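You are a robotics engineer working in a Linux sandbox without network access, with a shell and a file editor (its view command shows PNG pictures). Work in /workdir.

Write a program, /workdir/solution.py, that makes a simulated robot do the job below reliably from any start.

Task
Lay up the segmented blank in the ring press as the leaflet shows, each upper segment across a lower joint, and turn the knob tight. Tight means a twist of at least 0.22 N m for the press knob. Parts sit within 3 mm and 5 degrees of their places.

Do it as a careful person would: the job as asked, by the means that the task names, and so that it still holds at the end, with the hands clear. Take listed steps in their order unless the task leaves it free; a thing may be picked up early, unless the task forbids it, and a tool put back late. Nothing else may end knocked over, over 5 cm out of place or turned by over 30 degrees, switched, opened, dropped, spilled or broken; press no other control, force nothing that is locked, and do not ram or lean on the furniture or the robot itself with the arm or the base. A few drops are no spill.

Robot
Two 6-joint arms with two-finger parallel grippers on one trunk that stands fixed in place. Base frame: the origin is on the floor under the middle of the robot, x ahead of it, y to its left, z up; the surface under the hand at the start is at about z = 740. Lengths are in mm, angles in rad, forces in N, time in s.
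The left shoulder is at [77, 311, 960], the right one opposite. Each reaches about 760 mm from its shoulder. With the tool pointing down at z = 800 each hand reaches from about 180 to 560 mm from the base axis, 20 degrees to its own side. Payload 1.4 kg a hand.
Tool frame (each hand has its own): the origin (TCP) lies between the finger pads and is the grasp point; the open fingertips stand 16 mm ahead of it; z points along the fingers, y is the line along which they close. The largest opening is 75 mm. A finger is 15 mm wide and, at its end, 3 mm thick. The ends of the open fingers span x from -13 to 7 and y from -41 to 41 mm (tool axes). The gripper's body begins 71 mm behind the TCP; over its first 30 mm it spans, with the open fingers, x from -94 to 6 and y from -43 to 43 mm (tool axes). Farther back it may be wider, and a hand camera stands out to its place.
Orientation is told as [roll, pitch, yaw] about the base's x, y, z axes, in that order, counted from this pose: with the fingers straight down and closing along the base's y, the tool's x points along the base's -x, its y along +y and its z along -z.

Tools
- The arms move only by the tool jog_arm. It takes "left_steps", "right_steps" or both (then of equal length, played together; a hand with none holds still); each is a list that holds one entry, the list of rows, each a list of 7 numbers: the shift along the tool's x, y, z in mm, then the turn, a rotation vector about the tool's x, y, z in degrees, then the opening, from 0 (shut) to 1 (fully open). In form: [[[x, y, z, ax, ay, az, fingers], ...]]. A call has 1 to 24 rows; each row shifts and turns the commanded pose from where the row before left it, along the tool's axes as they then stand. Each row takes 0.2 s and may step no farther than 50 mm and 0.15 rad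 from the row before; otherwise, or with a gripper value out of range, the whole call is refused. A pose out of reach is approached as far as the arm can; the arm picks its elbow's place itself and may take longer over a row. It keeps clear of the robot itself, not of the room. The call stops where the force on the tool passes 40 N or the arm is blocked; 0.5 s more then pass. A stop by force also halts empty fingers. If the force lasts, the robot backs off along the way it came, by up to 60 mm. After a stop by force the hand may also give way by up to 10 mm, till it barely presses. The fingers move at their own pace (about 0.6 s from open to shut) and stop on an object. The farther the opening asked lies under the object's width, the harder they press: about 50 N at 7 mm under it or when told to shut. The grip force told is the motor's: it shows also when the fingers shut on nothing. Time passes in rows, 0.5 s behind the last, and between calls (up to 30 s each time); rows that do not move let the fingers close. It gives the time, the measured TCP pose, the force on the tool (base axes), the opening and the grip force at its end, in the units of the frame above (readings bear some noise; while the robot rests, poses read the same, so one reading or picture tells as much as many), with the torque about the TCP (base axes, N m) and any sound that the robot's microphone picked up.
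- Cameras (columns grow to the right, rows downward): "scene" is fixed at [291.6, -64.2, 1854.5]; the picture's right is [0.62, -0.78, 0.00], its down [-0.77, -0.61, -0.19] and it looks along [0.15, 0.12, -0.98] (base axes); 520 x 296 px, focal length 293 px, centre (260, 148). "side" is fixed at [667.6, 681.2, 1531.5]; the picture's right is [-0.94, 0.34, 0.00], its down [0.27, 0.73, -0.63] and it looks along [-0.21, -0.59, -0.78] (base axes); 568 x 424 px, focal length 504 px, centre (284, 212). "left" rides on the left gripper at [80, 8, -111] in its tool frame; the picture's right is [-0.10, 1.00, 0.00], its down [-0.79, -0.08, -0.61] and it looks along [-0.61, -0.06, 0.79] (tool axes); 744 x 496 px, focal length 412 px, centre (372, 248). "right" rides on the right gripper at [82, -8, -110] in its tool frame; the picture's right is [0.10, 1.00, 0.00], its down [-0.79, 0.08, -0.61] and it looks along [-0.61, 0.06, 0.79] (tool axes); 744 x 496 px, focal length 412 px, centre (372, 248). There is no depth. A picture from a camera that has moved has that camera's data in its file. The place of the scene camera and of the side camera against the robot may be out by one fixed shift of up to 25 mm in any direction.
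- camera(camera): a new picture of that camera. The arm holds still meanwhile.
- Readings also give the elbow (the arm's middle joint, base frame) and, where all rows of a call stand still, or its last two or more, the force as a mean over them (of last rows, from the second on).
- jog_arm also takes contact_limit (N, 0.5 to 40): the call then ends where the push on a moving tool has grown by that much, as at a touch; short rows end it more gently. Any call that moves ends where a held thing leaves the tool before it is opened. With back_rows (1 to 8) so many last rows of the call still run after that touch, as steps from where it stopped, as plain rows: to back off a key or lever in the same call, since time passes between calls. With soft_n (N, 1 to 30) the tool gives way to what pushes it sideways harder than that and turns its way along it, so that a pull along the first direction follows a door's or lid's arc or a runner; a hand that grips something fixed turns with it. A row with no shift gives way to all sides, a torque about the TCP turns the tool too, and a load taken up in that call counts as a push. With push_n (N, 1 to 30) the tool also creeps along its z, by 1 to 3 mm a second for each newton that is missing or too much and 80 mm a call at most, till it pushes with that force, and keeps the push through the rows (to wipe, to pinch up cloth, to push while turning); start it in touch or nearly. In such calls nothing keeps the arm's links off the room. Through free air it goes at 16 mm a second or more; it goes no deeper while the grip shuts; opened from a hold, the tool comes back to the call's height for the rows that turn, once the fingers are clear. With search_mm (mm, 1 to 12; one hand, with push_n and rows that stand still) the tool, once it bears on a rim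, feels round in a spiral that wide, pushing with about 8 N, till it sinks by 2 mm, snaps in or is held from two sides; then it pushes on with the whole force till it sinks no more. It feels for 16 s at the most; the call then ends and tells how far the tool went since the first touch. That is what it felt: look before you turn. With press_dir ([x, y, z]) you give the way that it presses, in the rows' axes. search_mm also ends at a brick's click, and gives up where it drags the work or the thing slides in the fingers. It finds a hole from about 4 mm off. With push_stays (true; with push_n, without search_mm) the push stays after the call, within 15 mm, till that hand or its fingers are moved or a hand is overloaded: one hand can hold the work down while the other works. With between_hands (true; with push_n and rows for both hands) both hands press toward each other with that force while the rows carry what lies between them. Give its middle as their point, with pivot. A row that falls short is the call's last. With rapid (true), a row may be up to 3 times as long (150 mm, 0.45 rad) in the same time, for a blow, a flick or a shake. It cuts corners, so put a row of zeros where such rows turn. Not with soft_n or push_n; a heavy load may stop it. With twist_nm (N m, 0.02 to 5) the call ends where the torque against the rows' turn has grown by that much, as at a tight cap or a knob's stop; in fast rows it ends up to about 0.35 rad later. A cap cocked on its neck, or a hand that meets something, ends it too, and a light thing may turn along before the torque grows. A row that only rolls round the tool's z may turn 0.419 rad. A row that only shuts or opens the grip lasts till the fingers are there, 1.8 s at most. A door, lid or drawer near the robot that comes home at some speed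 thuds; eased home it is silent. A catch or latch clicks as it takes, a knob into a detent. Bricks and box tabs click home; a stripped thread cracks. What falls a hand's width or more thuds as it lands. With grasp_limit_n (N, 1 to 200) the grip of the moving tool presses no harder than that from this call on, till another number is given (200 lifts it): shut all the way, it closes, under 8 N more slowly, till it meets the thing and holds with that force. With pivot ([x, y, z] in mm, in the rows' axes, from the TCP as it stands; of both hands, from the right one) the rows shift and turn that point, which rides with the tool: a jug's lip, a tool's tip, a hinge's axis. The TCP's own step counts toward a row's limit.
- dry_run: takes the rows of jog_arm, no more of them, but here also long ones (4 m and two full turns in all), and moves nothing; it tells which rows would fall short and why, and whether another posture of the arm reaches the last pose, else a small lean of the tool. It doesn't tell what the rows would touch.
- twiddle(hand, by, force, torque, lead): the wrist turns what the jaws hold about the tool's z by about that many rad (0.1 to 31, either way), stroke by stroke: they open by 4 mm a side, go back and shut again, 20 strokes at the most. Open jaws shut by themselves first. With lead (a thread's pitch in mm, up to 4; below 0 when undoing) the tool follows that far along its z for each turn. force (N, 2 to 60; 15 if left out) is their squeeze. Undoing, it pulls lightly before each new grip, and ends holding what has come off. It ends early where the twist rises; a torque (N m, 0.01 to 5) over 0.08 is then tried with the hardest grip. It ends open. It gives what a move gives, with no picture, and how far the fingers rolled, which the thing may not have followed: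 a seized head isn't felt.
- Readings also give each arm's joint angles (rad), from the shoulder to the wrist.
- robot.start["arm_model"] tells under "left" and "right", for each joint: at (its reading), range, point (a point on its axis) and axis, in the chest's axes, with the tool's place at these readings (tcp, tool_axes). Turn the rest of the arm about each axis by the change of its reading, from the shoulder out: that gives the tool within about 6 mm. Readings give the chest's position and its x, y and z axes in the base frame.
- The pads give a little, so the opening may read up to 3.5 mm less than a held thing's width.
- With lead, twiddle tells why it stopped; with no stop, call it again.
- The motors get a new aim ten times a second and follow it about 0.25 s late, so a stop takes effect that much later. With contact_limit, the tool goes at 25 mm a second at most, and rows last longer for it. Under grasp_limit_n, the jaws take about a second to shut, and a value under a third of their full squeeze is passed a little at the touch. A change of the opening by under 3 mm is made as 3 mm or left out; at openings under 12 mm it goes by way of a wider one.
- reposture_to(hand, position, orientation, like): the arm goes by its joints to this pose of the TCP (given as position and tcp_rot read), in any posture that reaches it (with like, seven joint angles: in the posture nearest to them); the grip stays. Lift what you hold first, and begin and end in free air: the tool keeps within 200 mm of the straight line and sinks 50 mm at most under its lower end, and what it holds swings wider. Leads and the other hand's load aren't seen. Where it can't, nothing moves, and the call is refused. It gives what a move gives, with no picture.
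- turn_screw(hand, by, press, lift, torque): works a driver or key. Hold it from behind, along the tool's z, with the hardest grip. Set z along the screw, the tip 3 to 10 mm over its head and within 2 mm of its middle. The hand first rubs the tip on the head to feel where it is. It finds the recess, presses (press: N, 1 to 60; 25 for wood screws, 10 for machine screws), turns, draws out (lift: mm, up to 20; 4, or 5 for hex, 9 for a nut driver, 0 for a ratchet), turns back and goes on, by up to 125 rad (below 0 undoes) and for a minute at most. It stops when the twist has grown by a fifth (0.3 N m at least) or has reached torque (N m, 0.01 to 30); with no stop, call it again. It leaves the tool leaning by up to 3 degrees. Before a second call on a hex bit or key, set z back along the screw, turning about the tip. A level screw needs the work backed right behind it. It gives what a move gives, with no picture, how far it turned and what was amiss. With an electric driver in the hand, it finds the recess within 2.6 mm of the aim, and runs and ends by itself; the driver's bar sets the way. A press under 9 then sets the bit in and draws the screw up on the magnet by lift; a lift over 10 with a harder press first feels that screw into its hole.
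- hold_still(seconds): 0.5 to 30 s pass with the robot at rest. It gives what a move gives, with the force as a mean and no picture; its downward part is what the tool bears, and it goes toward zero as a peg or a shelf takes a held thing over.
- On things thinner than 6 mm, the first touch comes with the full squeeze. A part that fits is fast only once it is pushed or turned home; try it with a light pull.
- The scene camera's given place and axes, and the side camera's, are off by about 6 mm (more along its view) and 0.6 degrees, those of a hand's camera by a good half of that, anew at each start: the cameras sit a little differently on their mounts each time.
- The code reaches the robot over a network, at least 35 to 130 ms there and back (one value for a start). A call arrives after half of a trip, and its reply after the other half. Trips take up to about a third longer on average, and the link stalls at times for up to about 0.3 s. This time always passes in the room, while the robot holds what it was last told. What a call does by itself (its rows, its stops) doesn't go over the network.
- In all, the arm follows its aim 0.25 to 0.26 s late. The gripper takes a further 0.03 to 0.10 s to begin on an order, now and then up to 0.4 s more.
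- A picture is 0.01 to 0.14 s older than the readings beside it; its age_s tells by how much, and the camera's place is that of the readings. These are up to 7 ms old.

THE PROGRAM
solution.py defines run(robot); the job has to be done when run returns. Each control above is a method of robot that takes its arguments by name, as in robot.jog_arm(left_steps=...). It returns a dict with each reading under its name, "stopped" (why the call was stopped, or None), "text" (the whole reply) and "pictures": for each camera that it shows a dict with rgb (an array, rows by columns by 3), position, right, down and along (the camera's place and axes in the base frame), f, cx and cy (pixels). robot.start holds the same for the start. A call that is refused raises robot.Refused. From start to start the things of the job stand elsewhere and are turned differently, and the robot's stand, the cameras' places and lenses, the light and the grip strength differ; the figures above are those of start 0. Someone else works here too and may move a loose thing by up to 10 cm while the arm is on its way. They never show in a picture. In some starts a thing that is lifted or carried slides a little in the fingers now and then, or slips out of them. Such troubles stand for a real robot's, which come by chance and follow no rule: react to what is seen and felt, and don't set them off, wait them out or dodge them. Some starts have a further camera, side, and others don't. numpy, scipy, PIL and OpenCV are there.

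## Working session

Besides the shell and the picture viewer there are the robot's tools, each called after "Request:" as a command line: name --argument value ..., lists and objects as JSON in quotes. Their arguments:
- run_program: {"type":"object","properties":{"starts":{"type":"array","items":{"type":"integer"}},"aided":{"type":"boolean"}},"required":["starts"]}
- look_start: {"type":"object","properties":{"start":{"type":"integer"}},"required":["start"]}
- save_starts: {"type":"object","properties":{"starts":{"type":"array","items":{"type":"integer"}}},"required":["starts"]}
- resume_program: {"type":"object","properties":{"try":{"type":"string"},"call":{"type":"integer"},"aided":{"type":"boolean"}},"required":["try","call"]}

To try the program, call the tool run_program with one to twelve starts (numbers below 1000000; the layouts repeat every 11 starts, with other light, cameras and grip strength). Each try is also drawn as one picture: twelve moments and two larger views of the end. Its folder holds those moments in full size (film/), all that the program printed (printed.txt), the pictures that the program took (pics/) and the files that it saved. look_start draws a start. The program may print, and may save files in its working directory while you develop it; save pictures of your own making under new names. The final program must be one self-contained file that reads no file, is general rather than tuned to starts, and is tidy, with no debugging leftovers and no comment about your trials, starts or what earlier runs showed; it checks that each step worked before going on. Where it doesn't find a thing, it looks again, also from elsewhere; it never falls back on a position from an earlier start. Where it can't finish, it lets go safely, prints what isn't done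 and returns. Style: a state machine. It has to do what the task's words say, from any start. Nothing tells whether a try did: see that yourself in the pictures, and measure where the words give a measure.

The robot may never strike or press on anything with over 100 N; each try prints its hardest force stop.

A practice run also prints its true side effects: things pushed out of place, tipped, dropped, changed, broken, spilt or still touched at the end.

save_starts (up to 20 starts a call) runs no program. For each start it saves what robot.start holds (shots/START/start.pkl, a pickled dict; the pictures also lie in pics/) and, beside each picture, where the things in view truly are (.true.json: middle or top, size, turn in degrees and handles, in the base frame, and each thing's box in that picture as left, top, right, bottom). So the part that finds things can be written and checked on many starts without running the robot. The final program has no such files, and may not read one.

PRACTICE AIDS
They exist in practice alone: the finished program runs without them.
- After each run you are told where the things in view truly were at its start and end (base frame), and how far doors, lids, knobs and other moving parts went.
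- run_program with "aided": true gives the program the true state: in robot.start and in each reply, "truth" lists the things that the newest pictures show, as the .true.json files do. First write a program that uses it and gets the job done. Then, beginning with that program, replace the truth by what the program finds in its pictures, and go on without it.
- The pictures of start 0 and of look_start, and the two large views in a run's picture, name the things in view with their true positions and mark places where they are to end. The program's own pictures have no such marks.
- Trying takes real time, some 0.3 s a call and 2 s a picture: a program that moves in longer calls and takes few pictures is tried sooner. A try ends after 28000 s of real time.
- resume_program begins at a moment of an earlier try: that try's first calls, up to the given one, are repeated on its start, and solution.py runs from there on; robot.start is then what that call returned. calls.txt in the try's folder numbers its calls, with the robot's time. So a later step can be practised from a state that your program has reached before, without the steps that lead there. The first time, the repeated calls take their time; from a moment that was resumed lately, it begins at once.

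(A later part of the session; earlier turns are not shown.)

```bash
cd /workdir; cat src/scene.py src/plan.py
```

```text
# --------------------------------------------------------------------------- what stands where

class Kind:
    """A sort of thing: shape, grasps, colour, number, the radii of its patch in a picture, and the ways it lies."""

    def __init__(self, name, shape, grasps, material, number, radii, yaws, sides=()):
        self.name, self.shape, self.grasps = name, shape, grasps
        self.material, self.number, self.radii = material, number, radii
        self.upright = about(2, np.array(yaws) * DEG)
        self.rests = np.concatenate([self.upright] + [about(2, np.array(turns) * DEG) @ R for R, turns in sides])


SEGMENT_SIDES = [(about(0, -90 * DEG), range(0, 180, 15)), (about(0, 90 * DEG), range(0, 180, 15)),
                 (about(1, 90 * DEG) @ about(2, MITRE), range(0, 360, 20))]
SEGMENT_ASKEW = np.concatenate([about(2, np.arange(0, 360, 20) * DEG) @ about(1, math.acos(1 - k / 50)) @ about(2, 2.4 * k)
                                for k in range(51)])
WALNUT = Kind("walnut segment", SEGMENT, SEGMENT_GRASPS, "walnut", 8, (7.5, 30), range(0, 360, 15), SEGMENT_SIDES)
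MAPLE = Kind("maple segment", SEGMENT, SEGMENT_GRASPS, "pale", 4, (6.5, 26), range(0, 360, 15), SEGMENT_SIDES)
PADAUK = Kind("padauk segment", SEGMENT, SEGMENT_GRASPS, "padauk", 4, (6.5, 30), range(0, 360, 15), SEGMENT_SIDES)
TOP_PLATE = Kind("plate", PLATE, PLATE_GRASPS, "pale", 1, (18, 75), [0])
STAR_KNOB = Kind("knob", KNOB, KNOB_GRASPS, "black", 1, (7, 26), range(0, 60, 15),
                 [(about(0, 27 * DEG), range(0, 360, 30))])
RING_PRESS = Kind("press", PRESS, ROD_GRASPS, "pale", 1, (24, 100), (0, 22))
PARTS = [TOP_PLATE, PADAUK, WALNUT, MAPLE, STAR_KNOB]


class Seat:
    """The place of a part in the press's frame, and how far it is under the rod's end; layers count from the trough up."""

    def __init__(self, kind, layer, degrees=0.0):
        self.kind, self.layer = kind, layer
        if kind.shape is SEGMENT:
            self.T = pose(about(2, degrees * DEG)) @ pose(about(2, -90 * DEG), (RING_RADIUS, 0, FLOOR + THICK * (layer + 0.5)))
        else:
            self.T = shift((FLOOR + 2 * THICK + PLATE_TOP * (layer - 2)) * UP)
        self.travel = ROD_TOP - self.T[2, 3]

    def near(self, along=0.0, out=0.0, up=0.0, tip=0.0, end=0.0):
        """A pose beside the seat, with the outer edge raised by tip and the right end lowered by end (degrees)."""
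        return self.T @ pose(about(0, tip * DEG) @ about(1, end * DEG), (along, out, up))

    def adjoins(self, other):
        return other is not self and other.layer == self.layer and norm(other.T[:3, 3] - self.T[:3, 3]) < 45


# The leaflet's steps; angles count anticlockwise from the side of the press that is farthest from the robot.
LEAFLET = [[Seat(WALNUT, 0, 0)], [Seat(WALNUT, 0, a) for a in (45, 90, 135)],
           [Seat(WALNUT, 0, a) for a in (180, 225, 270, 315)],
           [Seat(MAPLE, 1, 22.5 + a) for a in (0, 90, 180, 270)],
           [Seat(PADAUK, 1, 67.5 + a) for a in (0, 90, 180, 270)],
           [Seat(TOP_PLATE, 2)], [Seat(STAR_KNOB, 3)]]


class Thing:
    """A thing with its pose, the trust in that pose, and its seat in the press once it is laid."""

    def __init__(self, kind, T, trust=0.0):
        self.kind, self.shape, self.T, self.trust = kind, kind.shape, T, trust
        self.seat = None
        self.failures = 0

    @property
    def p(self):
        return self.T[:3, 3]

    @property
    def body(self):
        return self.shape.solids, self.T, 0.5

    @property
    def upright(self):
        return self.T[2, 2] > 0.8

    @property
    def grasps(self):
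        return EDGEWISE_GRASPS if self.shape is SEGMENT and not self.upright else self.kind.grasps

    @property
    def stance(self):
        """The frame of its grasps: a segment is taken by its faces if it lies on edge, and level if it leans in the press."""
        if self.grasps is EDGEWISE_GRASPS:
            across = self.T[:3, 2]
            along = unit(np.cross(across, UP))
            return pose(np.c_[along, across, np.cross(along, across)], self.p)
        if self.shape is SEGMENT and self.p[2] > MAT_Z + 18 and self.T[2, 2] > 0.93:
            return pose(about(2, yaw_of(self.T)), self.p)
        return self.T

    @property
    def in_stance(self):
        """Its pose in that frame once the fingers have squared it up."""
        return inv(self.stance) @ self.T if self.grasps is EDGEWISE_GRASPS else np.eye(4)


class Scene:
    """The arms, the press with what is laid in it, the loose parts and the furniture around them."""

    def __init__(self, robot):
        self.arms = [Arm(robot, "left"), Arm(robot, "right")]
        self.press, self.things, self.first_sighting = None, [], None
        self.home = pose(WORLD, (570, 0, MAT_Z))
        self.given = self.home
        self.grid = np.mgrid[250:751:25, -550:551:25, 0:1].reshape(3, -1).T.astype(float)
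        self.unseen = np.ones(len(self.grid))

    @property
    def spots(self):
        """Points all over the part of the table where things may lie."""
        return self.grid + (0, self.home[1, 3], MAT_Z + 10)

    @property
    def loose(self):
        held = [arm.held for arm in self.arms]
        return [t for t in self.things if t.seat is None and t not in held]

    @property
    def laid(self):
        return [t for t in self.things if t.seat is not None]

    @property
    def strays(self):
        """The things that lie on the press, but not in a seat."""
        return [t for t in self.loose if norm((t.p - self.press.p)[:2]) < 92]

    def open_seats(self, seats):
        taken = [t.seat for t in self.things]
        return [seat for seat in seats if seat not in taken]

    def next_seats(self):
        """The seats that may be filled now; the lower ring grows from its ends, so that only its last gap is tight."""
        seats = next(filter(None, map(self.open_seats, LEAFLET)), [])
        return [s for s in seats if s.layer == 0 and any(s.adjoins(t.seat) for t in self.laid)] or seats

    def forget(self, things):
        self.things = [t for t in self.things if t not in things]

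    def the(self, kind):
        return next(t for t in self.things if t.kind is kind)

    def other(self, arm):
        return self.arms[arm is self.arms[0]]

    def on_mat(self, pts, margin=0.0):
        return (np.abs(pts[..., :2] - self.home[:2, 3]) < MAT_HALF - margin).all(-1)

    def ground(self, pts):
        return np.where(self.on_mat(pts), MAT_Z, TABLE_Z)

    def bodies(self, *left_out):
        return [t.body for t in [self.press] + self.things if t is not None and t not in left_out]

    def view(self, arm, picture):
        other = self.other(arm)
        return View(picture, arm.T @ arm.mount, hand_bodies(arm.T, arm.width) + whole_hand(other.side, other.T, other.width))

    def look(self, arm):
        return self.view(arm, arm.picture())

    def move_press(self, T):
        for thing in self.laid:
            thing.T = rigid(T @ inv(self.press.T) @ thing.T)
        self.press.T = rigid(T)

    def sight_press(self, view):
        """The best fit of the press, sought where it was and at the broad pale patches of the view."""
        others, best = self.bodies(self.press), Fit(self.home)
        for start in self.press_guesses(view):
            middle = start[:3, 3]
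            ray, reach = unit(middle - view.eye), int(32 * view.scale_at(middle))
            turns = [rot(ray * roll * DEG) @ about(2, yaw * DEG) for roll in (0, -4, 4) for yaw in (0, -7, 7)]
            guesses = [pose(R @ start[:3, :3], middle + ray * depth) for R in turns for depth in (0, -14, 14)]
            fit = search(view, PRESS, guesses, reach, (30, 30, 20, 4, 4, 8), others, keep=5)
            for _ in range(2):
                if 0.3 < fit.quality < 0.76:
                    guesses = [shift(ray * depth) @ fit.T for depth in (0, -4, 4, -9, 9)]
                    fit = search(view, PRESS, guesses, reach // 3, (30, 30, 20, 4, 4, 8), others, keep=5)
            best = max(best, fit, key=lambda fit: fit.quality)
            if best.quality > 0.7:
                break
        return best

    def press_guesses(self, view):
        if self.press is not None:
            yield from self.press.T @ pose(RING_PRESS.rests)
        colours = self.colours(view)
        for spot in colours.patches(RING_PRESS.material, colours.free, RING_PRESS.radii)[:3]:
            yield from pose(RING_PRESS.rests, (*spot[:2], MAT_Z))

    def colours(self, view):
        return Colours(view, self.on_mat, self.on_table)

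    def on_table(self, pts):
        x, y = pts[..., 0] - self.home[0, 3], np.abs(pts[..., 1] - self.home[1, 3])
        return (x > -380) & (x < 192) & (y < 600)

    def may_lie(self, pts):
        """Whether the points are on the table and off the boards at its sides."""
        boards = (pts[..., 0] > self.home[0, 3] - 75) & (np.abs(pts[..., 1] - self.home[1, 3]) > 452)
        return self.on_table(pts) & ~boards

    def in_sight(self, view, thing):
        """The share of a thing that the view should show."""
        return view.sees(apply(thing.T, thing.shape.corners), self.bodies(thing)).mean()

    def hover(self, shape, T):
        """How far above the mat or the table a shape is."""
        pts = apply(T, shape.dots)
        return (pts[..., 2] - self.ground(pts)).min(-1)

    def lying(self, kind, spot):
        """The poses in which the kind may lie at the spot, leaning ones too at the mat's edge."""
        turns, beyond = [kind.rests], np.abs(spot[:2] - self.home[:2, 3]) - MAT_HALF
        if abs(beyond.max()) < kind.shape.radius:
            outward = WORLD[beyond.argmax()] * np.sign(spot - self.home[:3, 3])
            turns += [rot(np.cross(UP, outward) * lean * DEG) @ kind.upright for lean in (12, 23)]
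        T = pose(np.concatenate(turns), spot)
        return shift(-self.hover(kind.shape, T)[:, None] * UP) @ T

    def identify(self, colours, open_pixels, kind, spot, others):
        """The best fit of the kind to the patch of colour at the spot."""
        view, shape, best = colours.view, kind.shape, Fit(None)
        for T in colours.matches(kind.material, open_pixels, shape, self.lying(kind, spot))[:8]:
            ray = T[:3, 3] - view.eye
            T = shift(-ray / ray[2] * self.hover(shape, T)) @ T
            fit = refine(view, shape, T, (9, 9, 1.2, 3, 3, 15), others, reaches=(9, 7, 5, 4, 3, 2.2, 1.6, 1.6))
            fit.quality *= min(1.0, fit.seen / 0.65) / (1 + (self.hover(shape, fit.T) / 12) ** 2)
            if fit.quality > best.quality:
                inside, around = colours.shares(kind.material, open_pixels, (shape.solids, fit.T, 0))
                fit.quality *= min(1.0, inside / 0.55) * min(1.0, 1.3 - around)
                best = max(best, fit, key=lambda fit: fit.quality)
        return best

    def detect(self, colours):
        """The loose things that a view shows."""
        view, found = colours.view, []
        fixed = self.bodies(*self.loose)
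        for kind in PARTS:
            bodies = fixed + [thing.body for thing in found]
            open_pixels = colours.free & ~view.mask(bodies, 4)
            for spot in colours.patches(kind.material, open_pixels, kind.radii)[:12]:
                if open_pixels[tuple(np.round(view.project(spot)).astype(int)[::-1])]:
                    fit = self.identify(colours, open_pixels, kind, spot, bodies)
                    if fit.quality > 0.48 and self.may_lie(fit.T[:3, 3]) and self.gap(kind.shape, fit.T, fixed) > -7:
                        found.append(Thing(kind, fit.T, fit.quality - norm(spot - view.eye) / 2500))
                        bodies = bodies + [found[-1].body]
                        open_pixels = open_pixels & ~view.mask(bodies[-1:], 4)
        return found

    def detect_askew(self, colours, kind):
        """A segment of the kind that lies anyhow, on the press or against other things; or None."""
        view, known = colours.view, self.bodies()
        alike = view.mask([t.body for t in self.things if t.kind.material == kind.material], 3)
        coloured = colours.masks[kind.material] & ~alike
        if kind.material == RING_PRESS.material:
            coloured &= ~colours.plain(view.mask([self.press.body], 3) & ~view.mask(self.bodies(self.press)))
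            open_pixels = colours.free & (coloured | ~view.mask(known, 3))
        else:
            open_pixels = colours.free & (coloured | ~view.mask(self.bodies(self.press), 3))
        best = Fit(None)
        for spot in colours.patches(kind.material, open_pixels, (4.5, 30))[:3]:
            ray = (spot - view.eye) / (spot - view.eye)[2]
            poses = colours.matches(kind.material, open_pixels, SEGMENT, pose(SEGMENT_ASKEW, spot + 14 * ray))[:70]
            guesses = [shift(rise * (T[:3, 3] - view.eye) / (T[2, 3] - view.eye[2])) @ T for T in poses for rise in (-12, 0, 14, 30)]
            guesses = [T for T in guesses if -7 < self.gap(SEGMENT, T, known) < 9]
            if guesses:
                fit = search(view, SEGMENT, guesses, 7, (10, 10, 10, 12, 12, 12), known, keep=14)
                fit = max(fit, refine(view, SEGMENT, fit.T, (10, 10, 10, 12, 12, 12), known), key=lambda fit: fit.quality)
                inside = colours.shares(kind.material, open_pixels, (SEGMENT.solids, fit.T, 0))[0]
                fit.quality *= min(1.0, fit.seen / 0.55) * min(1.0, inside / 0.6)
                fit.quality /= 1 + (self.gap(SEGMENT, fit.T, known) / 14) ** 2
                best = max(best, fit, key=lambda fit: fit.quality)
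        if best.quality < 0.5 or not self.may_lie(best.T[:3, 3]):
            return None
        return Thing(kind, best.T if best.T[2, 2] > 0 else best.T @ pose(about(1, math.pi)), best.quality - 0.15)

    def gap(self, shape, T, bodies):
        """How far a shape is from the ground or the nearest of the bodies; below zero if it reaches into one."""
        pts = apply(T, shape.dots)
        near = [(s, inv(B)) for solids, B, _ in bodies if norm(B[:3, 3] - T[:3, 3]) < 150 for s in solids]
        return min([self.hover(shape, T)] + [s.distance(apply(back, pts)).min() for s, back in near])

    def take_stock(self, view, thorough=False):
        """Brings the loose things up to date with a view: better poses, new things and things that are gone."""
        colours = self.colours(view)
        around = self.spots[:, None] + circle(28, 4, 0)
        shown = view.sees(around.reshape(-1, 3), [self.press.body]).reshape(-1, 4).all(1)
        self.unseen *= np.where(shown, np.clip((norm(self.spots - view.eye) - 330) / 300, 0.1, 1.0), 1.0)
        for thing in self.loose:
            if norm(thing.p - view.eye) < 500 and self.in_sight(view, thing) > 0.7:
                if colours.shares(thing.kind.material, colours.free, thing.body)[0] < 0.25:
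                    self.things.remove(thing)
        for new in self.detect(colours):
            old = [t for t in self.loose if norm(t.p - new.p) < (25 if t.kind is new.kind else 15)]
            if all(t.trust < new.trust for t in old):
                new.failures = max([t.failures for t in old], default=0)
                self.things = [t for t in self.things if t not in old] + [new]
        for kind in PARTS:
            while sum(t.kind is kind for t in self.things) > kind.number:
                self.things.remove(min((t for t in self.loose if t.kind is kind), key=lambda t: t.trust))
        for kind in self.missing():
            if thorough and kind.shape is SEGMENT:
                self.things += filter(None, [self.detect_askew(colours, kind)])

    def least_seen(self, near):
        """The spot around which the most table has not been seen well, spots near the given one coming first."""
        spots = self.spots
        wanted = self.unseen * (norm(spots - self.press.p) > 90) * self.may_lie(spots)
        close = norm(spots[:, None] - spots) < 90
        best = (close @ wanted / (250 + norm(spots - near))).argmax()
        self.unseen[close[best]] *= 0.5
        return spots[best]

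    def missing(self):
        return [kind for kind in PARTS if sum(t.kind is kind for t in self.things) < kind.number]


def find_mount(arm, picture):
    """The true place of the hand's camera, from the outline of the open fingers."""
    view = View(picture, arm.nominal_mount)
    guesses = [shift(arm.nominal_mount[:3, 2] * depth) for depth in (-8, -4, 0, 4, 8)]
    fit = search(view, finger_outline(arm.width), guesses, 24, (4, 4, 4, 0.3, 0.3, 0.3))
    return Fit(inv(fit.T) @ arm.nominal_mount, fit.quality)


def squared_up(T, yaw=0.0):
    """Of the eight poses in which the press looks the same, the one that is turned most nearly by the yaw."""
    return T @ pose(about(2, wrap(yaw_of(T) - yaw, 2 * MITRE) + yaw - yaw_of(T)))


def calibrate(arms, sightings):
    """Sets the arms' errors so that all sightings (arm, joints, press in the camera's frame) agree.

    Returns the pose of the press and how far (mm) each sighting still is from it.
    """
    def press_at(x):
        return pose(about(2, x[22] * DEG), (x[20], x[21], MAT_Z))

    def residuals(x):
        for arm, scores in zip(arms, x[:20].reshape(2, 10)):
            arm.set_errors(arm.USUAL_ERRORS + scores * arm.ERROR_SPREAD)
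        misses = [difference(press_at(x), arm.kin.forward(joints + arm.bend(joints)) @ arm.mount @ seen)
                  for arm, joints, seen in sightings]
        return np.r_[(np.array(misses) / [1.0, 1.0, 0.7, 0.22 * DEG, 0.22 * DEG, 0.35 * DEG]).ravel(), x[:20]]

    arm, joints, seen = sightings[0]
    first = arm.kin.forward(joints) @ arm.mount @ seen
    best = least_squares(residuals, np.r_[np.zeros(20), first[:2, 3], yaw_of(first) / DEG], loss="soft_l1", f_scale=2.0)
    return press_at(best.x), norm(residuals(best.x)[:-20].reshape(-1, 6)[:, :3])


# --------------------------------------------------------------------------- free room and ways through it

# Furniture: the robot's own bench in the base frame; mat, leaflet stand, boards and cloth around the press's home.
BENCH = box((-150, 190), (-430, 430), (700, 895))
SURROUNDINGS = [box((-MAT_HALF[0], MAT_HALF[0]), (-MAT_HALF[1], MAT_HALF[1]), (-30, 0)),
                Solid([(x, y, z) for y in (-340, 340) for x, z in ((182, -9), (380, 270), (380, -9))]),
                box((-60, 300), (462, 700), (-30, 16)), box((-60, 300), (-700, -462), (-30, 16)),
                box((-290, -60), (-700, -490), (-30, 45))]


def hand_dots(side):
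    """Points over the hand with the fingers shut, the room each needs, and the way each moves as they open."""
    parts = [(s, 13.0, 5.0, 0) for s in PALM] + [(s, 13.0, 3.0, 0) for s in CAMERA[side]]
    for way, (tip, root) in FINGERS.items():
        parts += [(tip, 4.5, 0.0, way), (root, 8.0, 1.5, way)]
    dots = [s.surface(spacing) for s, spacing, _, _ in parts]
    room, ways = (np.concatenate([np.full(len(d), part[i]) for d, part in zip(dots, parts)]) for i in (2, 3))
    return np.concatenate(dots), room, np.outer(ways, (0, 0.5, 0))


HAND_DOTS = {side: hand_dots(side) for side in (1, -1)}
FAR, LIFT = 25.0, 32.0


class Room:
    """The obstacles as they stand, for asking how near a hand comes to them."""

    def __init__(self, scene, arm, left_out=(), added=()):
        self.arm = arm
        bodies = scene.bodies(arm.held, *left_out) + list(added) + [([BENCH], np.eye(4), 0)]
        bodies += [([s], scene.home, 0) for s in SURROUNDINGS]
        self.solids = [(s, inv(T)) for solids, T, _ in bodies for s in solids]
        corners = [apply(T, s.corners) for solids, T, _ in bodies for s in solids]
        self.low = np.array([c.min(0) for c in corners]) - FAR
        self.high = np.array([c.max(0) for c in corners]) + FAR

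    def gaps(self, pts):
        """The distance of each point from the nearest obstacle, up to FAR."""
        flat = pts.reshape(-1, 3)
        out = np.minimum(flat[:, 2] - TABLE_Z, FAR)
        x, y, z = flat.T.copy()
        for i in np.flatnonzero(((self.low < flat.max(0)) & (self.high > flat.min(0))).all(1)):
            (solid, back), low, high = self.solids[i], self.low[i], self.high[i]
            near = np.flatnonzero((z < high[2]) & (y > low[1]) & (y < high[1]) & (x > low[0]) & (x < high[0]))
            if len(near):
                out[near] = np.minimum(out[near], solid.distance(apply(back, flat[near])))
        return out.reshape(pts.shape[:-1])

    def clearance(self, T, width, load=None):
        """The room to spare around the hand, and the points it carries, at each pose of a stack."""
        dots, room, ways = HAND_DOTS[self.arm.side]
        dots = dots + ways * width
        if load is not None:
            dots, room = np.r_[dots, load], np.r_[room, np.zeros(len(load))]
        return np.concatenate([(self.gaps(apply(T[i:i + 100], dots)) - room).min(-1) for i in range(0, len(T), 100)])

    def reach(self, T):
        """How well the arm reaches the poses and the air above them: 0 for not at all, 1 for easily."""
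        ease = np.minimum(*(self.arm.ease(self.arm.kin.inverse(lifted(T, height))) for height in (0, LIFT)))
        return np.clip((ease - 3) / 17, 0, 1)

    def space(self, T, opening, enough=2.2):
        """How freely the open hand comes down to the pose: 0 for not at all, 1 for easily."""
        return np.clip(self.clearance(np.array([lifted(T, height) for height in (0, LIFT / 2, LIFT)]), opening).min() / enough, 0, 1)

    def rate(self, T, grasps):
        """For each grasp, how well it takes a thing at the pose."""
        tools = T @ grasps.T
        rating = self.reach(tools)
        for i in np.flatnonzero(rating):
            rating[i] = min(rating[i], self.space(tools[i], grasps.opening[i]))
        return rating

    def raised(self, q, height):
        """The joints for the same pose higher up, and drawn in where it would be out of reach."""
        kin = self.arm.kin
        inward = -np.array([math.cos(q[0]), math.sin(q[0]), 0.0])
        qs = kin.inverse(shift(height * UP + np.outer(np.arange(0, 90, 6), inward)) @ kin.forward(q))
        fit = self.arm.ease(qs) > min(self.arm.ease(q), 6.0) - 1.0
        return qs[fit.argmax()] if fit.any() else q - [0, height / 500, 0, 0, 0, 0]

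    def way(self, goal, width, load=None):
        """Joint waypoints to the goal: the lowest way that keeps well clear of everything."""
        kin, start = self.arm.kin, self.arm.q
        heights = kin.forward(np.array([start, goal]))[:, 2, 3]
        spare = self.clearance(kin.forward(np.array([start, goal])), width, load)
        best = (-math.inf, None)
        for level in (0, *(heights.min() + np.array([15, 30, 50, 75, 105, 140, 190]))):
            lifts = np.maximum(level - heights, 0)
            knots = np.array([start, self.raised(start, lifts[0]), self.raised(goal, lifts[1]), goal])
            n = int(np.abs(knots[2] - knots[1]).max() / (1.5 * DEG)) + 2
            qs = np.concatenate([np.linspace(a, b, k) for a, b, k in zip(knots, knots[1:], (4, n, 4))])
            T = kin.forward(qs)
            away = norm(T[:, None, :3, 3] - T[[0, -1], :3, 3])
            wanted = np.minimum((spare - 1.5 + 0.2 * away).min(1), 13.0)
            slack = (self.clearance(T, width, load) - wanted).min()
            best = max(best, (slack, knots[1:]), key=lambda entry: entry[0])
            if slack >= 0:
                break
        if best[0] < -6:
            raise Trouble(f"no free way for the {self.arm.name} arm")
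        return best[1]

    def way_out(self, width):
        """Joint waypoints straight up to where the fingers may open or shut."""
        for height in range(int(LIFT), 130, 10):
            qs = np.array([self.raised(self.arm.q, h) for h in (height / 3, height)])
            if self.clearance(self.arm.kin.forward(qs[1:]), 0.0)[0] > 9 and self.clearance(self.arm.kin.forward(qs[1:]), width)[0] > 5:
                break
        return qs

    def viewpoint(self, spot, distance, turn, steepest, spin, opening):
        """Joints with which the camera looks down on the spot from that far, or None; turn is off the arm's line."""
        arm = self.arm
        heading = math.degrees(math.atan2(*(spot - arm.kin.base)[1::-1])) + turn
        R = np.array([tool_pose((0, 0, 0), heading, slant - 27, spin) for slant in range(steepest, 76, 5)])
        aim = arm.mount[:3, 3] + distance * (arm.mount[:3, :3] @ unit((0, -0.12 if opening else -0.19, 1)))
        T = shift(spot) @ R @ shift(-aim)
        qs = arm.kin.inverse(T)
        fit = (arm.ease(qs) > 9) & (self.clearance(T, max(arm.width, opening)) > 14)
        return qs[fit.argmax()] if fit.any() else None
```

```bash
cd /workdir; cat src/vis.py src/choose.py
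```

```text
# --------------------------------------------------------------------------- bodies

class Solid:
    """A convex body: the points p with normals @ p <= limits."""

    def __init__(self, corners):
        self.corners = np.asarray(corners, float)
        planes = np.unique(np.round(ConvexHull(self.corners).equations, 5), axis=0)
        self.normals, self.limits = planes[:, :3], -planes[:, 3]

    def hides(self, eye, pts, grow):
        room = self.limits + grow - self.normals @ eye
        rate = (pts - eye) @ self.normals.T
        t = room / np.where(np.abs(rate) < 1e-9, 1e-9, rate)
        enter = np.where(rate < 0, t, 0.0).max(1)
        leave = np.where(rate < 0, 1.0, t).min(1)
        return enter < np.minimum(leave, 1.0)

    def distance(self, pts):
        """At most the true distance; below zero inside."""
        return (pts @ self.normals.T - self.limits).max(-1)

    def surface(self, spacing):
        """The corners and points all over the faces."""
        pts = [self.corners]
        for a, b, c in self.corners[ConvexHull(self.corners).simplices]:
            n = int(2 * norm(np.array([b - a, c - b, a - c])).max() / spacing) + 1
            i, j = np.triu_indices(n + 1)
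            pts.append(a + (np.outer(i, b - c) + np.outer(j, c - a)) / n)
        pts = np.concatenate(pts)
        return pts[np.unique(np.round(pts / spacing), axis=0, return_index=True)[1]]


def circle(radius, n, z, turn=0.0):
    a = turn + 2 * math.pi * np.arange(n) / n
    return np.c_[radius * np.cos(a), radius * np.sin(a), np.full(n, float(z))]


def at_height(pts, z):
    return np.c_[pts[:, :2], np.full(len(pts), float(z))]


def loop(pts):
    return np.stack([pts, np.roll(pts, -1, 0)], 1)


def prism(outline, z0, z1):
    return Solid(np.r_[at_height(outline, z0), at_height(outline, z1)])


def box(x, y, z):
    return Solid(list(itertools.product(x, y, z)))


class Shape:
    """Solids, sharp edges, and upright cylinders (x, y, radius, z0, z1) whose outline depends on the view."""

    def __init__(self, solids, edges, cylinders=()):
        self.solids, self.edges, self.cylinders = solids, np.concatenate(edges), cylinders
        rims = [circle(r, 8, z) + [x, y, 0] for x, y, r, z0, z1 in cylinders for z in np.arange(z1, z0, -6.0)]
        lines = [np.linspace(a, b, int(norm(b - a) / 7) + 2) for a, b in self.edges]
        dots = np.concatenate(rims + lines)
        self.dots = dots[np.unique(np.round(dots / 4.0), axis=0, return_index=True)[1]]
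        self.corners = np.concatenate([s.corners for s in solids]) if solids else self.dots
        self.middle = (self.corners.min(0) + self.corners.max(0)) / 2
        self.radius = norm(self.corners - self.middle).max()

    def outline(self, eye):
        edges = [self.edges]
        for x, y, radius, z0, z1 in self.cylinders:
            spread = math.acos(min(1.0, radius / max(math.hypot(eye[0] - x, eye[1] - y), 1e-6)))
            for a in math.atan2(eye[1] - y, eye[0] - x) + np.array([-spread, spread]):
                edges.append([[(x + radius * math.cos(a), y + radius * math.sin(a), z) for z in (z0, z1)]])
        return np.concatenate(edges)


def hidden(eye, pts, bodies):
    """Which points lie behind any of the bodies, given as (solids, pose, growth)."""
    out = np.zeros(len(pts), bool)
    for solids, T, grow in bodies:
        Ti = inv(T)
        e, p = apply(Ti, eye), apply(Ti, pts)
        for s in solids:
            out |= s.hides(e, p, grow)
    return out


# --------------------------------------------------------------------------- poses from picture edges

class View:
    """A picture with its camera's pose T (x right, y down, z along)."""
    BINS = 8

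    def __init__(self, picture, T, blockers=()):
        self.T, self.blockers = T, list(blockers)
        self.f = picture["f"]
        self.centre = np.array([picture["cx"], picture["cy"]]) - 0.5
        self.smooth = cv2.GaussianBlur(np.asarray(picture["rgb"], np.float32), (0, 0), 0.7)
        self.size = np.array(self.smooth.shape[1::-1])
        self.shades = np.sqrt(self.smooth + 8.0) * 22.0
        self.maps = None

    @property
    def eye(self):
        return self.T[:3, 3]

    def pixels(self, cam_pts):
        return cam_pts[..., :2] / np.maximum(cam_pts[..., 2:], 1e-3) * self.f + self.centre

    def project(self, pts):
        return self.pixels(apply(inv(self.T), pts))

    def rays(self, uv):
        d = (np.asarray(uv, float) - self.centre) / self.f
        return np.concatenate([d, np.ones(d.shape[:-1] + (1,))], -1) @ self.T[:3, :3].T

    def on_plane(self, uv, z):
        d = self.rays(uv)
        return self.eye + d * ((z - self.eye[2]) / np.minimum(d[..., 2:], -1e-3))

    def sees(self, pts, others=()):
        uv = self.project(pts)
        seen = ((uv > 3) & (uv < self.size - 4)).all(-1)
        seen[seen] = ~hidden(self.eye, pts[seen], list(others) + self.blockers)
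        return seen

    def silhouette(self, solids, T, size, origin=0.0, scale=1.0):
        """The pixels that the solids cover, in a window of the picture."""
        out = np.zeros(size[::-1], np.uint8)
        for s in solids:
            p = apply(inv(self.T) @ T, s.corners)
            if p[:, 2].min() > 10:
                uv = (self.pixels(p) - origin) * scale
                cv2.fillConvexPoly(out, cv2.convexHull(np.round(uv).astype(np.int32)), 1)
        return out

    def mask(self, bodies, grow=0):
        """The pixels that the bodies cover, and those within grow of them."""
        out = np.zeros(self.size[::-1], np.uint8)
        for solids, T, _ in bodies:
            out |= self.silhouette(solids, T, self.size)
        return cv2.dilate(out, np.ones((2 * grow + 1,) * 2, np.uint8)) > 0

    def slid(self, shape, T, offset):
        """The pose moved across the picture by an offset in pixels."""
        middle = apply(T, shape.middle)
        ray = unit(self.rays(self.project(middle) + offset))
        return shift(self.eye + ray * norm(middle - self.eye) - middle) @ T

    def scale_at(self, spot):
        """Pixels to the millimetre."""
        return self.f / max((spot - self.eye) @ self.T[:3, 2], 20.0)

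    @staticmethod
    def sample(image, uv):
        flat = np.asarray(uv, np.float32).reshape(len(uv), -1, 2)
        got = cv2.remap(image, flat[..., 0], flat[..., 1], cv2.INTER_LINEAR, borderMode=cv2.BORDER_REPLICATE)
        return got.reshape(np.shape(uv)[:-1] + image.shape[2:])

    def edge_maps(self):
        """For each direction, how much of an edge there is across it near each pixel (0 to 1)."""
        if self.maps is None:
            gx = cv2.Sobel(self.shades, cv2.CV_32F, 1, 0, scale=0.125)
            gy = cv2.Sobel(self.shades, cv2.CV_32F, 0, 1, scale=0.125)
            mean = np.full((1, 3), 1 / 3, np.float32)
            xx, xy, yy = (cv2.transform(m, mean) for m in (gx * gx, gx * gy, gy * gy))
            self.maps = []
            for k in range(self.BINS):
                c, s = math.cos(k * math.pi / self.BINS), math.sin(k * math.pi / self.BINS)
                across = c * c * xx + 2 * c * s * xy + s * s * yy
                g = np.sqrt(np.maximum(across - 3.0 * (xx + yy - across), 0))
                self.maps.append(cv2.dilate(g / (g + 4.0), np.ones((3, 3), np.uint8)))
        return self.maps


class Outline:
    """Points along those edges of a shape that a view can see."""

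    def __init__(self, view, shape, T, others=(), step=4.0):
        C = inv(view.T) @ T
        eye = inv(C)[:3, 3]
        edges = shape.outline(eye)
        ends = apply(C, edges)
        uv = view.pixels(ends)
        length = np.where(ends[:, :, 2].min(1) > 15, np.minimum(norm(uv[:, 1] - uv[:, 0]) / step, 150), 0)
        marks = np.r_[0, np.cumsum(length)]
        at = np.arange(0.5, marks[-1])
        line = np.searchsorted(marks, at) - 1
        along = edges[line, 1] - edges[line, 0]
        pts = edges[line, 0] + along * ((at - marks[line]) / length[line])[:, None]
        keep = ~hidden(eye, pts, [(shape.solids, np.eye(4), -0.12)])
        self.possible = max(int(keep.sum()), 1)
        keep[keep] = view.sees(apply(T, pts[keep]), others)
        self.view, self.pts, self.line, self.along = view, pts[keep], line[keep], unit(along[keep])

    def __len__(self):
        return len(self.pts)

    def seen_at(self, T):
        """Pixels, edge normals in the picture, and camera-frame points."""
        C = inv(self.view.T) @ T
        p = apply(C, self.pts)
        uv = self.view.pixels(p)
        d = unit(self.view.pixels(p + 0.1 * self.along @ C[:3, :3].T) - uv)
        return uv, np.c_[-d[:, 1], d[:, 0]], p

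    def match(self, T, reach):
        """For each point the offset (px) of the likeliest picture edge within reach, and its strength (0 to 1)."""
        uv, normal, _ = self.seen_at(T)
        steps = np.arange(-math.ceil(reach) - 1.0, math.ceil(reach) + 1.25, 0.5)
        side = np.c_[normal[:, 1], -normal[:, 0]]
        spots = uv[:, None, None] + normal[:, None, None] * steps[None, :, None, None]
        spots = spots + side[:, None, None] * np.array([-1.5, 0.0, 1.5])[None, None, :, None]
        profile = self.view.sample(self.view.shades, spots).mean(2)
        g = np.sqrt(((profile[:, 2:] - profile[:, :-2]) ** 2).mean(2))
        a, b, c = g[:, :-2], g[:, 1:-1], g[:, 2:]
        offset = steps[2:-2] + 0.25 * np.clip((a - c) / np.minimum(a - 2 * b + c, -1e-6), -1, 1)
        strength = np.where((b >= a) & (b > c), b * b / (b * b + 10.0), 0.0)
        best = (strength * np.sqrt(b) * np.exp(-1.5 * (offset / reach) ** 2)).argmax(1)
        rows = np.arange(len(uv))
        return offset[rows, best], strength[rows, best]

    def slopes(self, T):
        """How the points move along their normals with a shift and a turn of the shape (its own axes)."""
        uv, normal, p = self.seen_at(T)
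        v = self.view
        g = np.c_[normal * v.f, -((uv - v.centre) * normal).sum(1)] / p[:, 2:]
        g = g @ (v.T[:3, :3].T @ T[:3, :3])
        return np.c_[g, np.cross(self.pts, g)]

    def best_shift(self, T, reach):
        """The shift of the outline by up to reach pixels that meets the most edges, and their mean strength."""
        uv, normal, _ = self.seen_at(T)
        maps, (w, h) = self.view.edge_maps(), self.view.size
        bins = np.round(np.arctan2(normal[:, 1], normal[:, 0]) / math.pi * View.BINS).astype(int) % View.BINS
        total = np.zeros((2 * reach + 1, 2 * reach + 1), np.float32)
        for (u, v), k in zip(np.round(uv).astype(int).tolist(), bins.tolist()):
            u0, u1, v0, v1 = max(u - reach, 0), min(u + reach + 1, w), max(v - reach, 0), min(v + reach + 1, h)
            total[v0 - v + reach:v1 - v + reach, u0 - u + reach:u1 - u + reach] += maps[k][v0:v1, u0:u1]
        v, u = np.unravel_index(total.argmax(), total.shape)
        return np.array([u - reach, v - reach]), total[v, u] / (len(uv) + 4)


class Fit:
    """A pose found from edges: quality is the share of the seen outline that lies on picture edges."""

    def __init__(self, T, quality=0.0, seen=0.0):
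        self.T, self.quality, self.seen = T, quality, seen


def belief(T, spread, axes):
    """Information matrix, in the axes of T, of six standard deviations (mm, degrees) in the given axes."""
    A = np.kron(np.eye(2), axes.T @ T[:3, :3]) / (np.array(spread) * np.repeat([1.0, DEG], 3))[:, None]
    return A.T @ A


def refine(view, shape, T, spread, others=(), axes=WORLD, expected=None, reaches=(6, 4.5, 3, 2.2, 1.6, 1.6)):
    """Fits the pose T of a shape to the picture; spread tells how far from the expected pose it may lie."""
    expected = T if expected is None else expected
    prior = belief(expected, spread, axes)
    for i, reach in enumerate(reaches):
        if i % 2 == 0:
            outline = Outline(view, shape, T, others)
        if len(outline) < 10:
            return Fit(expected)
        offset, strength = outline.match(T, reach)
        J = outline.slopes(T)
        pull, move = difference(T, expected), np.zeros(6)
        for scale in (0.8 * reach, 0.5 * reach, 0.35 * reach):
            w = strength / (1 + ((offset - J @ move) / scale) ** 2) ** 2
            move = np.linalg.solve(J.T @ (J * w[:, None]) + prior, J.T @ (w * offset) + prior @ pull)
        T = nudged(T, move)
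    quality = (strength * np.exp(-0.5 * ((offset - J @ move) / 0.7) ** 2)).sum() / (len(outline) + 3)
    return Fit(rigid(T), float(quality), len(outline) / outline.possible)


def search(view, shape, guesses, reach, spread, others=(), axes=WORLD, keep=3):
    """The best fit, starting from each guess shifted across the picture by up to reach pixels."""
    ranked = []
    for guess in guesses:
        outline = Outline(view, shape, guess, others, 7.0)
        if len(outline) >= 6:
            offset, score = outline.best_shift(guess, reach)
            ranked.append((score, view.slid(shape, guess, offset), guess))
    ranked.sort(key=lambda entry: -entry[0])
    fits = [refine(view, shape, T, spread, others, axes, guess) for _, T, guess in ranked[:keep]]
    return max(fits, key=lambda fit: fit.quality, default=Fit(guesses[0]))


# --------------------------------------------------------------------------- choosing how to do a step

def best_checked(scores, check, most=400):
    """The index of the best score, and that score, once each is multiplied by its costly check."""
    best = (None, 0.0)
    for i in np.argsort(-scores, axis=None)[:most]:
        if scores.flat[i] <= best[1]:
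            break
        index = np.unravel_index(i, scores.shape)
        best = max(best, (index, scores.flat[i] * check(*index)), key=lambda entry: entry[1])
    return best


def turned(T, degrees):
    """The pose, or one pose for each angle, turned about its own z."""
    return T @ pose(about(2, np.asarray(degrees) * DEG))


class Transfer:
    """A thing to be taken by an arm with one of its grasps, and either its seat or its stance on the table."""

    def __init__(self, thing, arm=None, grasp=None, seat=None, T=None):
        self.thing, self.arm, self.grasp, self.seat, self.T = thing, arm, grasp, seat, T
        self.grasps, self.in_stance = thing.grasps, thing.in_stance


class Planner:
    """Finds arms, grasps and places that are within reach and clear of everything."""
    LEAST = 0.22

    def __init__(self, scene):
        self.scene, self.arms = scene, scene.arms
        self.random = np.random.default_rng(0)

    def whim(self, thing, shape):
        """Factors for scores that bring other ways to the fore once a thing has given trouble."""
        return 1 - min(0.15 * thing.failures, 0.6) * self.random.random(shape)

    def press_room(self, arm, press, layers=4):
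        """The room around the press and its lowest layers, were it to stand at that pose."""
        scene = self.scene
        around = [(PRESS.solids, press, 0)] + [(t.shape.solids, press @ t.seat.T, 0) for t in scene.laid if t.seat.layer < layers]
        return Room(scene, arm, [scene.press, *(t for t in scene.things if norm(t.p - press[:3, 3]) < 125 or t.seat)], around)

    def seat_ratings(self, arm, seat, press):
        """For each grasp, how well the arm lays a part with it, the press standing at that pose."""
        room, grasps = self.press_room(arm, press), seat.kind.grasps
        if seat.kind.shape is not SEGMENT:
            rating = np.minimum(room.rate(press @ seat.T, grasps), room.reach(press @ seat.near(up=seat.travel) @ grasps.T))
            return np.tile(rating.reshape(-1, len(TILTS)).max(0), len(rating) // len(TILTS))
        tools = press @ seat.near(out=6, up=3) @ grasps.T
        rating = np.minimum(room.rate(press @ seat.near(up=3), grasps), room.reach(tools))
        for g in np.flatnonzero(rating):
            rating[g] = min(rating[g], room.space(tools[g], grasps.width[g]))
        return rating

    def direct(self, things, seats):
        """The easiest transfer of one of the things straight to one of the seats, or None."""
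        grasps = seats[0].kind.grasps
        puts = np.array([[self.seat_ratings(arm, seat, self.scene.press.T) for seat in seats] for arm in self.arms])
        picks = np.array([[Room(self.scene, arm).rate(t.stance, grasps) for t in things] for arm in self.arms])
        both = np.minimum(puts[:, None], picks[:, :, None])
        merits = np.array([grasps.merit * self.whim(t, len(grasps.T)) / (1 + t.failures) for t in things])
        scores = np.where(both > self.LEAST, both * merits[:, None], 0.0)
        a, t, s, g = np.unravel_index(scores.argmax(), scores.shape)
        return Transfer(things[t], self.arms[a], g, seat=seats[s]) if scores.any() else None

    def best_turn(self, arm, seat):
        """The turn (degrees) of a round part about the rod with which the arm that holds it works best."""
        turns = np.arange(0, 360, 5)
        room, press = Room(self.scene, arm), self.scene.press.T
        tools = np.array([press @ turned(seat.near(up=up), turns) @ inv(arm.in_hand) for up in (0, seat.travel + LIFT)])
        scores = arm.ease(arm.kin.inverse(tools)).min(0) - 0.1 * np.abs(arm.kin.inverse(tools[0])[:, 4]) / DEG
        index, _ = best_checked(np.nan_to_num(scores), lambda n: room.space(tools[0, n], arm.width + SPARE))
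        if index is None:
            raise Trouble(f"the {seat.kind.name} is held in a way that does not reach the rod")
        return turns[index]

    def swing(self, arm, G, highest):
        """The range of turns (degrees, clockwise) for a stroke at the knob with the tool at G in its frame, and its ease."""
        seat, turns = LEAFLET[-1][0], np.arange(0, 360, 5)
        tools = np.array([self.scene.press.T @ turned(seat.near(up=up), turns) @ G for up in (0, highest)])
        ease = arm.ease(arm.kin.inverse(tools)).min(0)
        ease[self.press_room(arm, self.scene.press.T, 3).clearance(tools[0], KNOB_OPENING) < 2] = 0.0
        for length in (120, 90, 60, 40):
            worst = np.min([np.roll(ease, k) for k in range(length // 5 + 1)], 0)
            if worst.max() > 10:
                return turns[worst.argmax()], length, worst.max()
        return 0, 0, 0.0

    def knob_stroke(self):
        """The arm, the tool's pose in the knob's frame, and the start and length of the best stroke."""
        strokes = [(arm, G, *self.swing(arm, G, LIFT)) for arm in self.arms for G in KNOB_GRASPS.T[:len(TILTS)]]
        return max(strokes, key=lambda s: s[3] + min(s[4], 22) - tilt_of(s[1]) / DEG / 4)[:4]

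    def free_spots(self, thing, press):
        """Flat places with room for the thing and for fingers around it."""
        scene, radius = self.scene, thing.shape.radius
        spots = np.mgrid[300:650:22, -350:351:28, 0:1].reshape(3, -1).T + [0, scene.home[1, 3], 0]
        free = scene.on_mat(spots, radius + 6)
        if thing.kind.material != "pale":
            free |= ~scene.on_mat(spots, -radius - 14)
        keep_off = [(T[:3, 3], 125) for T in (scene.press.T, press)]
        for centre, room in keep_off + [(t.p, t.shape.radius + 12) for t in scene.loose if t is not thing]:
            free &= norm((spots - centre)[:, :2]) > radius + room
        return spots[free] + np.outer(scene.ground(spots[free]), UP)

    def staging(self, thing, seats, press, begun=None):
        """A transfer of the thing to a free spot from where it gets to one of the seats, or None.

        With a transfer that is begun, its arm and grasp are kept.
        """
        scene, transfer = self.scene, begun or Transfer(thing)
        grasps, flat = transfer.grasps, thing.kind.grasps
        spots = self.free_spots(thing, press) - apply(transfer.in_stance, thing.shape.corners)[:, 2].min() * UP
        poses = pose(about(2, np.arange(0, 360, 15) * DEG)[:, None], spots).reshape(-1, 4, 4)
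        rooms = [Room(scene, arm, [thing], [(FULL_PRESS, press, 0)]) for arm in self.arms]
        firsts, onward = [], []
        for room in rooms:
            if begun is None:
                picks = Room(scene, room.arm).rate(thing.stance, grasps) * grasps.merit * self.whim(thing, len(grasps.T))
                firsts += [(room, grasps, g, picks[g]) for g in np.argsort(-picks)[:4] if picks[g] > 0.08]
            elif begun.arm is room.arm:
                firsts += [(room, grasps, begun.grasp, 1.0)]
        if not firsts or not len(poses):
            return None
        for room in rooms:
            puts = np.max([self.seat_ratings(room.arm, seat, press) for seat in seats], 0) * flat.merit
            onward += [(room, flat, g, np.minimum(room.reach(poses @ flat.T[g]), puts[g])) for g in np.argsort(-puts)[:10]]
        onward_ratings = np.array([step[3] for step in onward])
        nearness = 1 - norm(poses[:, :3, 3] - thing.p) / 2500 - norm(poses[:, :3, 3] - press[:3, 3]) / 2500
        scores = np.array([room.reach(poses @ grasps.T[g]) * rating for room, _, g, rating in firsts]) * nearness
        scores *= (0.1 + onward_ratings.max(0)) * self.whim(thing, len(poses))

        def check(i, n):
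            steps = [firsts[i]] + [onward[onward_ratings[:, n].argmax()]] * bool(onward_ratings[:, n].any())
            return min(room.space(poses[n] @ among.T[g], among.opening[g]) for room, among, g, _ in steps)

        index, _ = best_checked(scores, check)
        if index is None:
            return None
        room, _, transfer.grasp, _ = firsts[index[0]]
        transfer.arm, transfer.seat, transfer.T = room.arm, None, poses[index[1]]
        return transfer

    def handiness(self, thing, T):
        """How well the thing could be taken at that pose once the press is full."""
        grasps, best = thing.kind.grasps, 0.0
        for arm in self.arms:
            room = Room(self.scene, arm, [thing], [(FULL_PRESS, self.scene.press.T, 0)])
            tools = T @ grasps.T
            best = max(best, best_checked(room.reach(tools), lambda g: room.space(tools[g], grasps.opening[g]))[1])
        return best if T[2, 2] > 0.8 else 0.0

    def press_ease(self, poses):
        """For each pose of the press, how easily (degrees from the joints' limits) the hardest open seat is reached."""
        scene, grasps = self.scene, SEGMENT_GRASPS
        worst = np.full(len(poses), 30.0)
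        for seat in scene.open_seats(sum(LEAFLET[:5], [])):
            best = np.full(len(poses), -30.0)
            for arm in self.arms:
                room = Room(scene, arm, scene.things)
                tools = seat.near(out=4, up=3) @ grasps.T
                usable = (grasps.width == WIDE) | (seat is LEAFLET[0][0])
                usable[usable] = [room.space(scene.press.T @ tools[g], grasps.opening[g]) > 0.6 for g in np.flatnonzero(usable)]
                eases = [arm.ease(arm.kin.inverse(lifted(poses[:, None] @ tools[usable], up))) for up in (0, LIFT)]
                best = np.maximum(best, np.minimum(*eases).max(1, initial=-30.0))
            worst = np.minimum(worst, best)
        return worst

    def working_pose(self):
        """Where the press should stand: with every seat in easy reach, and not far from where it is."""
        scene = self.scene
        steps = np.concatenate([circle(length, 24, 0) for length in (30, 45, 60, 72, 85, 100, 130, 170)])
        turns = np.array([0, -7, 7, -14, 14])
        poses = pose(about(2, yaw_of(scene.given) + turns * DEG)[:, None], scene.press.p + steps).reshape(-1, 4, 4)
        effort = np.repeat(np.abs(turns), len(steps)) / 3.5 + np.tile(norm(steps), len(turns)) / 12
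        fit = scene.on_mat(poses[:, :3, 3], 62)
        poses, effort = poses[fit], effort[fit]
        ease = np.minimum(*(self.press_ease(turned(poses, turn)) for turn in (-3, 3)))
        return poses[(np.minimum(ease, 22) - effort - [0.7 * len(self.blockers(T)) for T in poses]).argmax()]

    def blockers(self, goal):
        """The loose things in the way of the press to the goal."""
        path = np.linspace(self.scene.press.p[:2], goal[:2, 3], 5)
        gaps = [norm(apply(t.T, t.shape.corners)[:, None, :2] - path).min(0) for t in self.scene.loose]
        return [t for t, gap in zip(self.scene.loose, gaps) if gap.min() < min(106, gap[0] - 1)]

    def rod_grasp(self, goal):
        """The transfer with which the press is best drawn to the goal, or None."""
        scene, grasps = self.scene, ROD_GRASPS
        rooms = [Room(scene, arm) for arm in self.arms]
        ahead = [Room(scene, arm, [scene.press, *scene.laid]) for arm in self.arms]
        scores = np.array([np.minimum(room.reach(scene.press.T @ grasps.T), room.reach(goal @ grasps.T)) for room in rooms])
        index, _ = best_checked(scores * grasps.merit * self.whim(scene.press, scores.shape), lambda a, g: min(
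            rooms[a].space(scene.press.T @ grasps.T[g], 30.0), ahead[a].space(goal @ grasps.T[g], 30.0)))
        return index and Transfer(scene.press, self.arms[index[0]], index[1], T=goal)

    def pulls(self, thing):
        """Shifts that would make the thing handier, or topple it if it lies on its side, with their gains."""
        scene = self.scene
        if thing.upright:
            pulls = np.concatenate([circle(length, 16, 0) for length in (30, 50, 75)])
            farness = np.min([norm((thing.p + pulls - arm.kin.base)[:, :2]) for arm in self.arms], 0)
            gains = np.array([self.handiness(thing, shift(pull) @ thing.T) for pull in pulls])
            gains += 0.4 * np.clip((farness.max() - farness) / 150, 0, 1) ** 2 + 0.02
            gains *= np.where(scene.on_mat(thing.p + pulls, 12) == scene.on_mat(thing.p), 1.0, 0.4)
        else:
            pulls = np.outer((26, -26), unit(thing.T[:3, 2] * (1, 1, 0)))
            gains = np.array([0.3 + scene.on_mat(thing.p + pull) + 0.3 * scene.on_mat(thing.p + pull, 20) for pull in pulls])
        room, outline = Room(scene, self.arms[0], [thing]), at_height(apply(thing.T, thing.shape.dots), MAT_Z + 8)
        for i, pull in enumerate(pulls):
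            gaps = room.gaps(outline + np.linspace(0.2 * pull, 1.1 * pull, 6)[:, None])
            gains[i] *= np.clip(gaps.min() / 5, 0.05, 1) * (1 - norm(pull) / 300) * scene.on_table(thing.p + 1.3 * pull)
        return pulls, gains * self.whim(thing, len(gains))

    def rake(self, thing):
        """An arm, a pose of its shut fingers behind the thing's top and their stroke from there; or None."""
        scene, dots = self.scene, apply(thing.T, thing.shape.dots)
        top = dots[dots[:, 2] > dots[:, 2].max() - 12]
        level, middle = top[:, 2].max(), apply(thing.T, thing.shape.middle * UP)
        manners = np.array(list(itertools.product((0, -20, 20, -40, 40), (0, 20, 35, 45, 52, 58, 63),
                                                  (0, -45, 45, -90, 90, -105, 105))))
        backs = np.array([4, 9, 15, 22])
        pulls, gains = self.pulls(thing)
        best = (0.0,)
        for arm in self.arms:
            line = math.degrees(math.atan2(*(middle - arm.kin.base)[1::-1]))
            hands = np.array([tool_pose((0, 0, 0), line + turn, tilt, spin) for turn, tilt, spin in manners])
            lowest = apply(hands, [(x, y, 16) for x in (-6.5, 6.5) for y in (-3, 3)])[..., 2].min(1)
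            touch = apply(hands, [(0, 0, 16)])[:, 0]
            touch = touch - hands[:, :3, 2] * np.maximum((touch[:, 2] - lowest - 7) / hands[:, 2, 2], 0)[:, None]
            hands = shift(np.c_[middle[:2] - touch[:, :2], level - 11 - lowest]) @ hands
            with_it, without = Room(scene, arm), Room(scene, arm, [thing])
            for i in np.argsort(-gains)[:10]:
                way = unit(pulls[i])
                behind = ((middle - top) @ way).max()
                starts = shift(-np.outer(behind + 3 + backs, way))[:, None] @ hands
                ends = shift(pulls[i] - (behind + 5) * way) @ hands
                scores = np.minimum(with_it.reach(starts), without.reach(ends)) * (1 - manners[:, 1] / 250) * gains[i]
                scores *= (1 - backs[:, None] / 100) * self.whim(thing, scores.shape)
                index, score = best_checked(np.where(scores > best[0], scores, 0.0), lambda b, n: min(
                    with_it.space(starts[b, n], 0.0, 4.0), without.space(ends[n], 0.0, 4.0),
                    without.space((starts[b, n] + ends[n]) / 2, 0.0, 4.0)), 250)
                if score > best[0]:
                    best = (score, arm, starts[index], (ends[index[1]] - starts[index])[:3, 3])
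        return best[1:] or None
```

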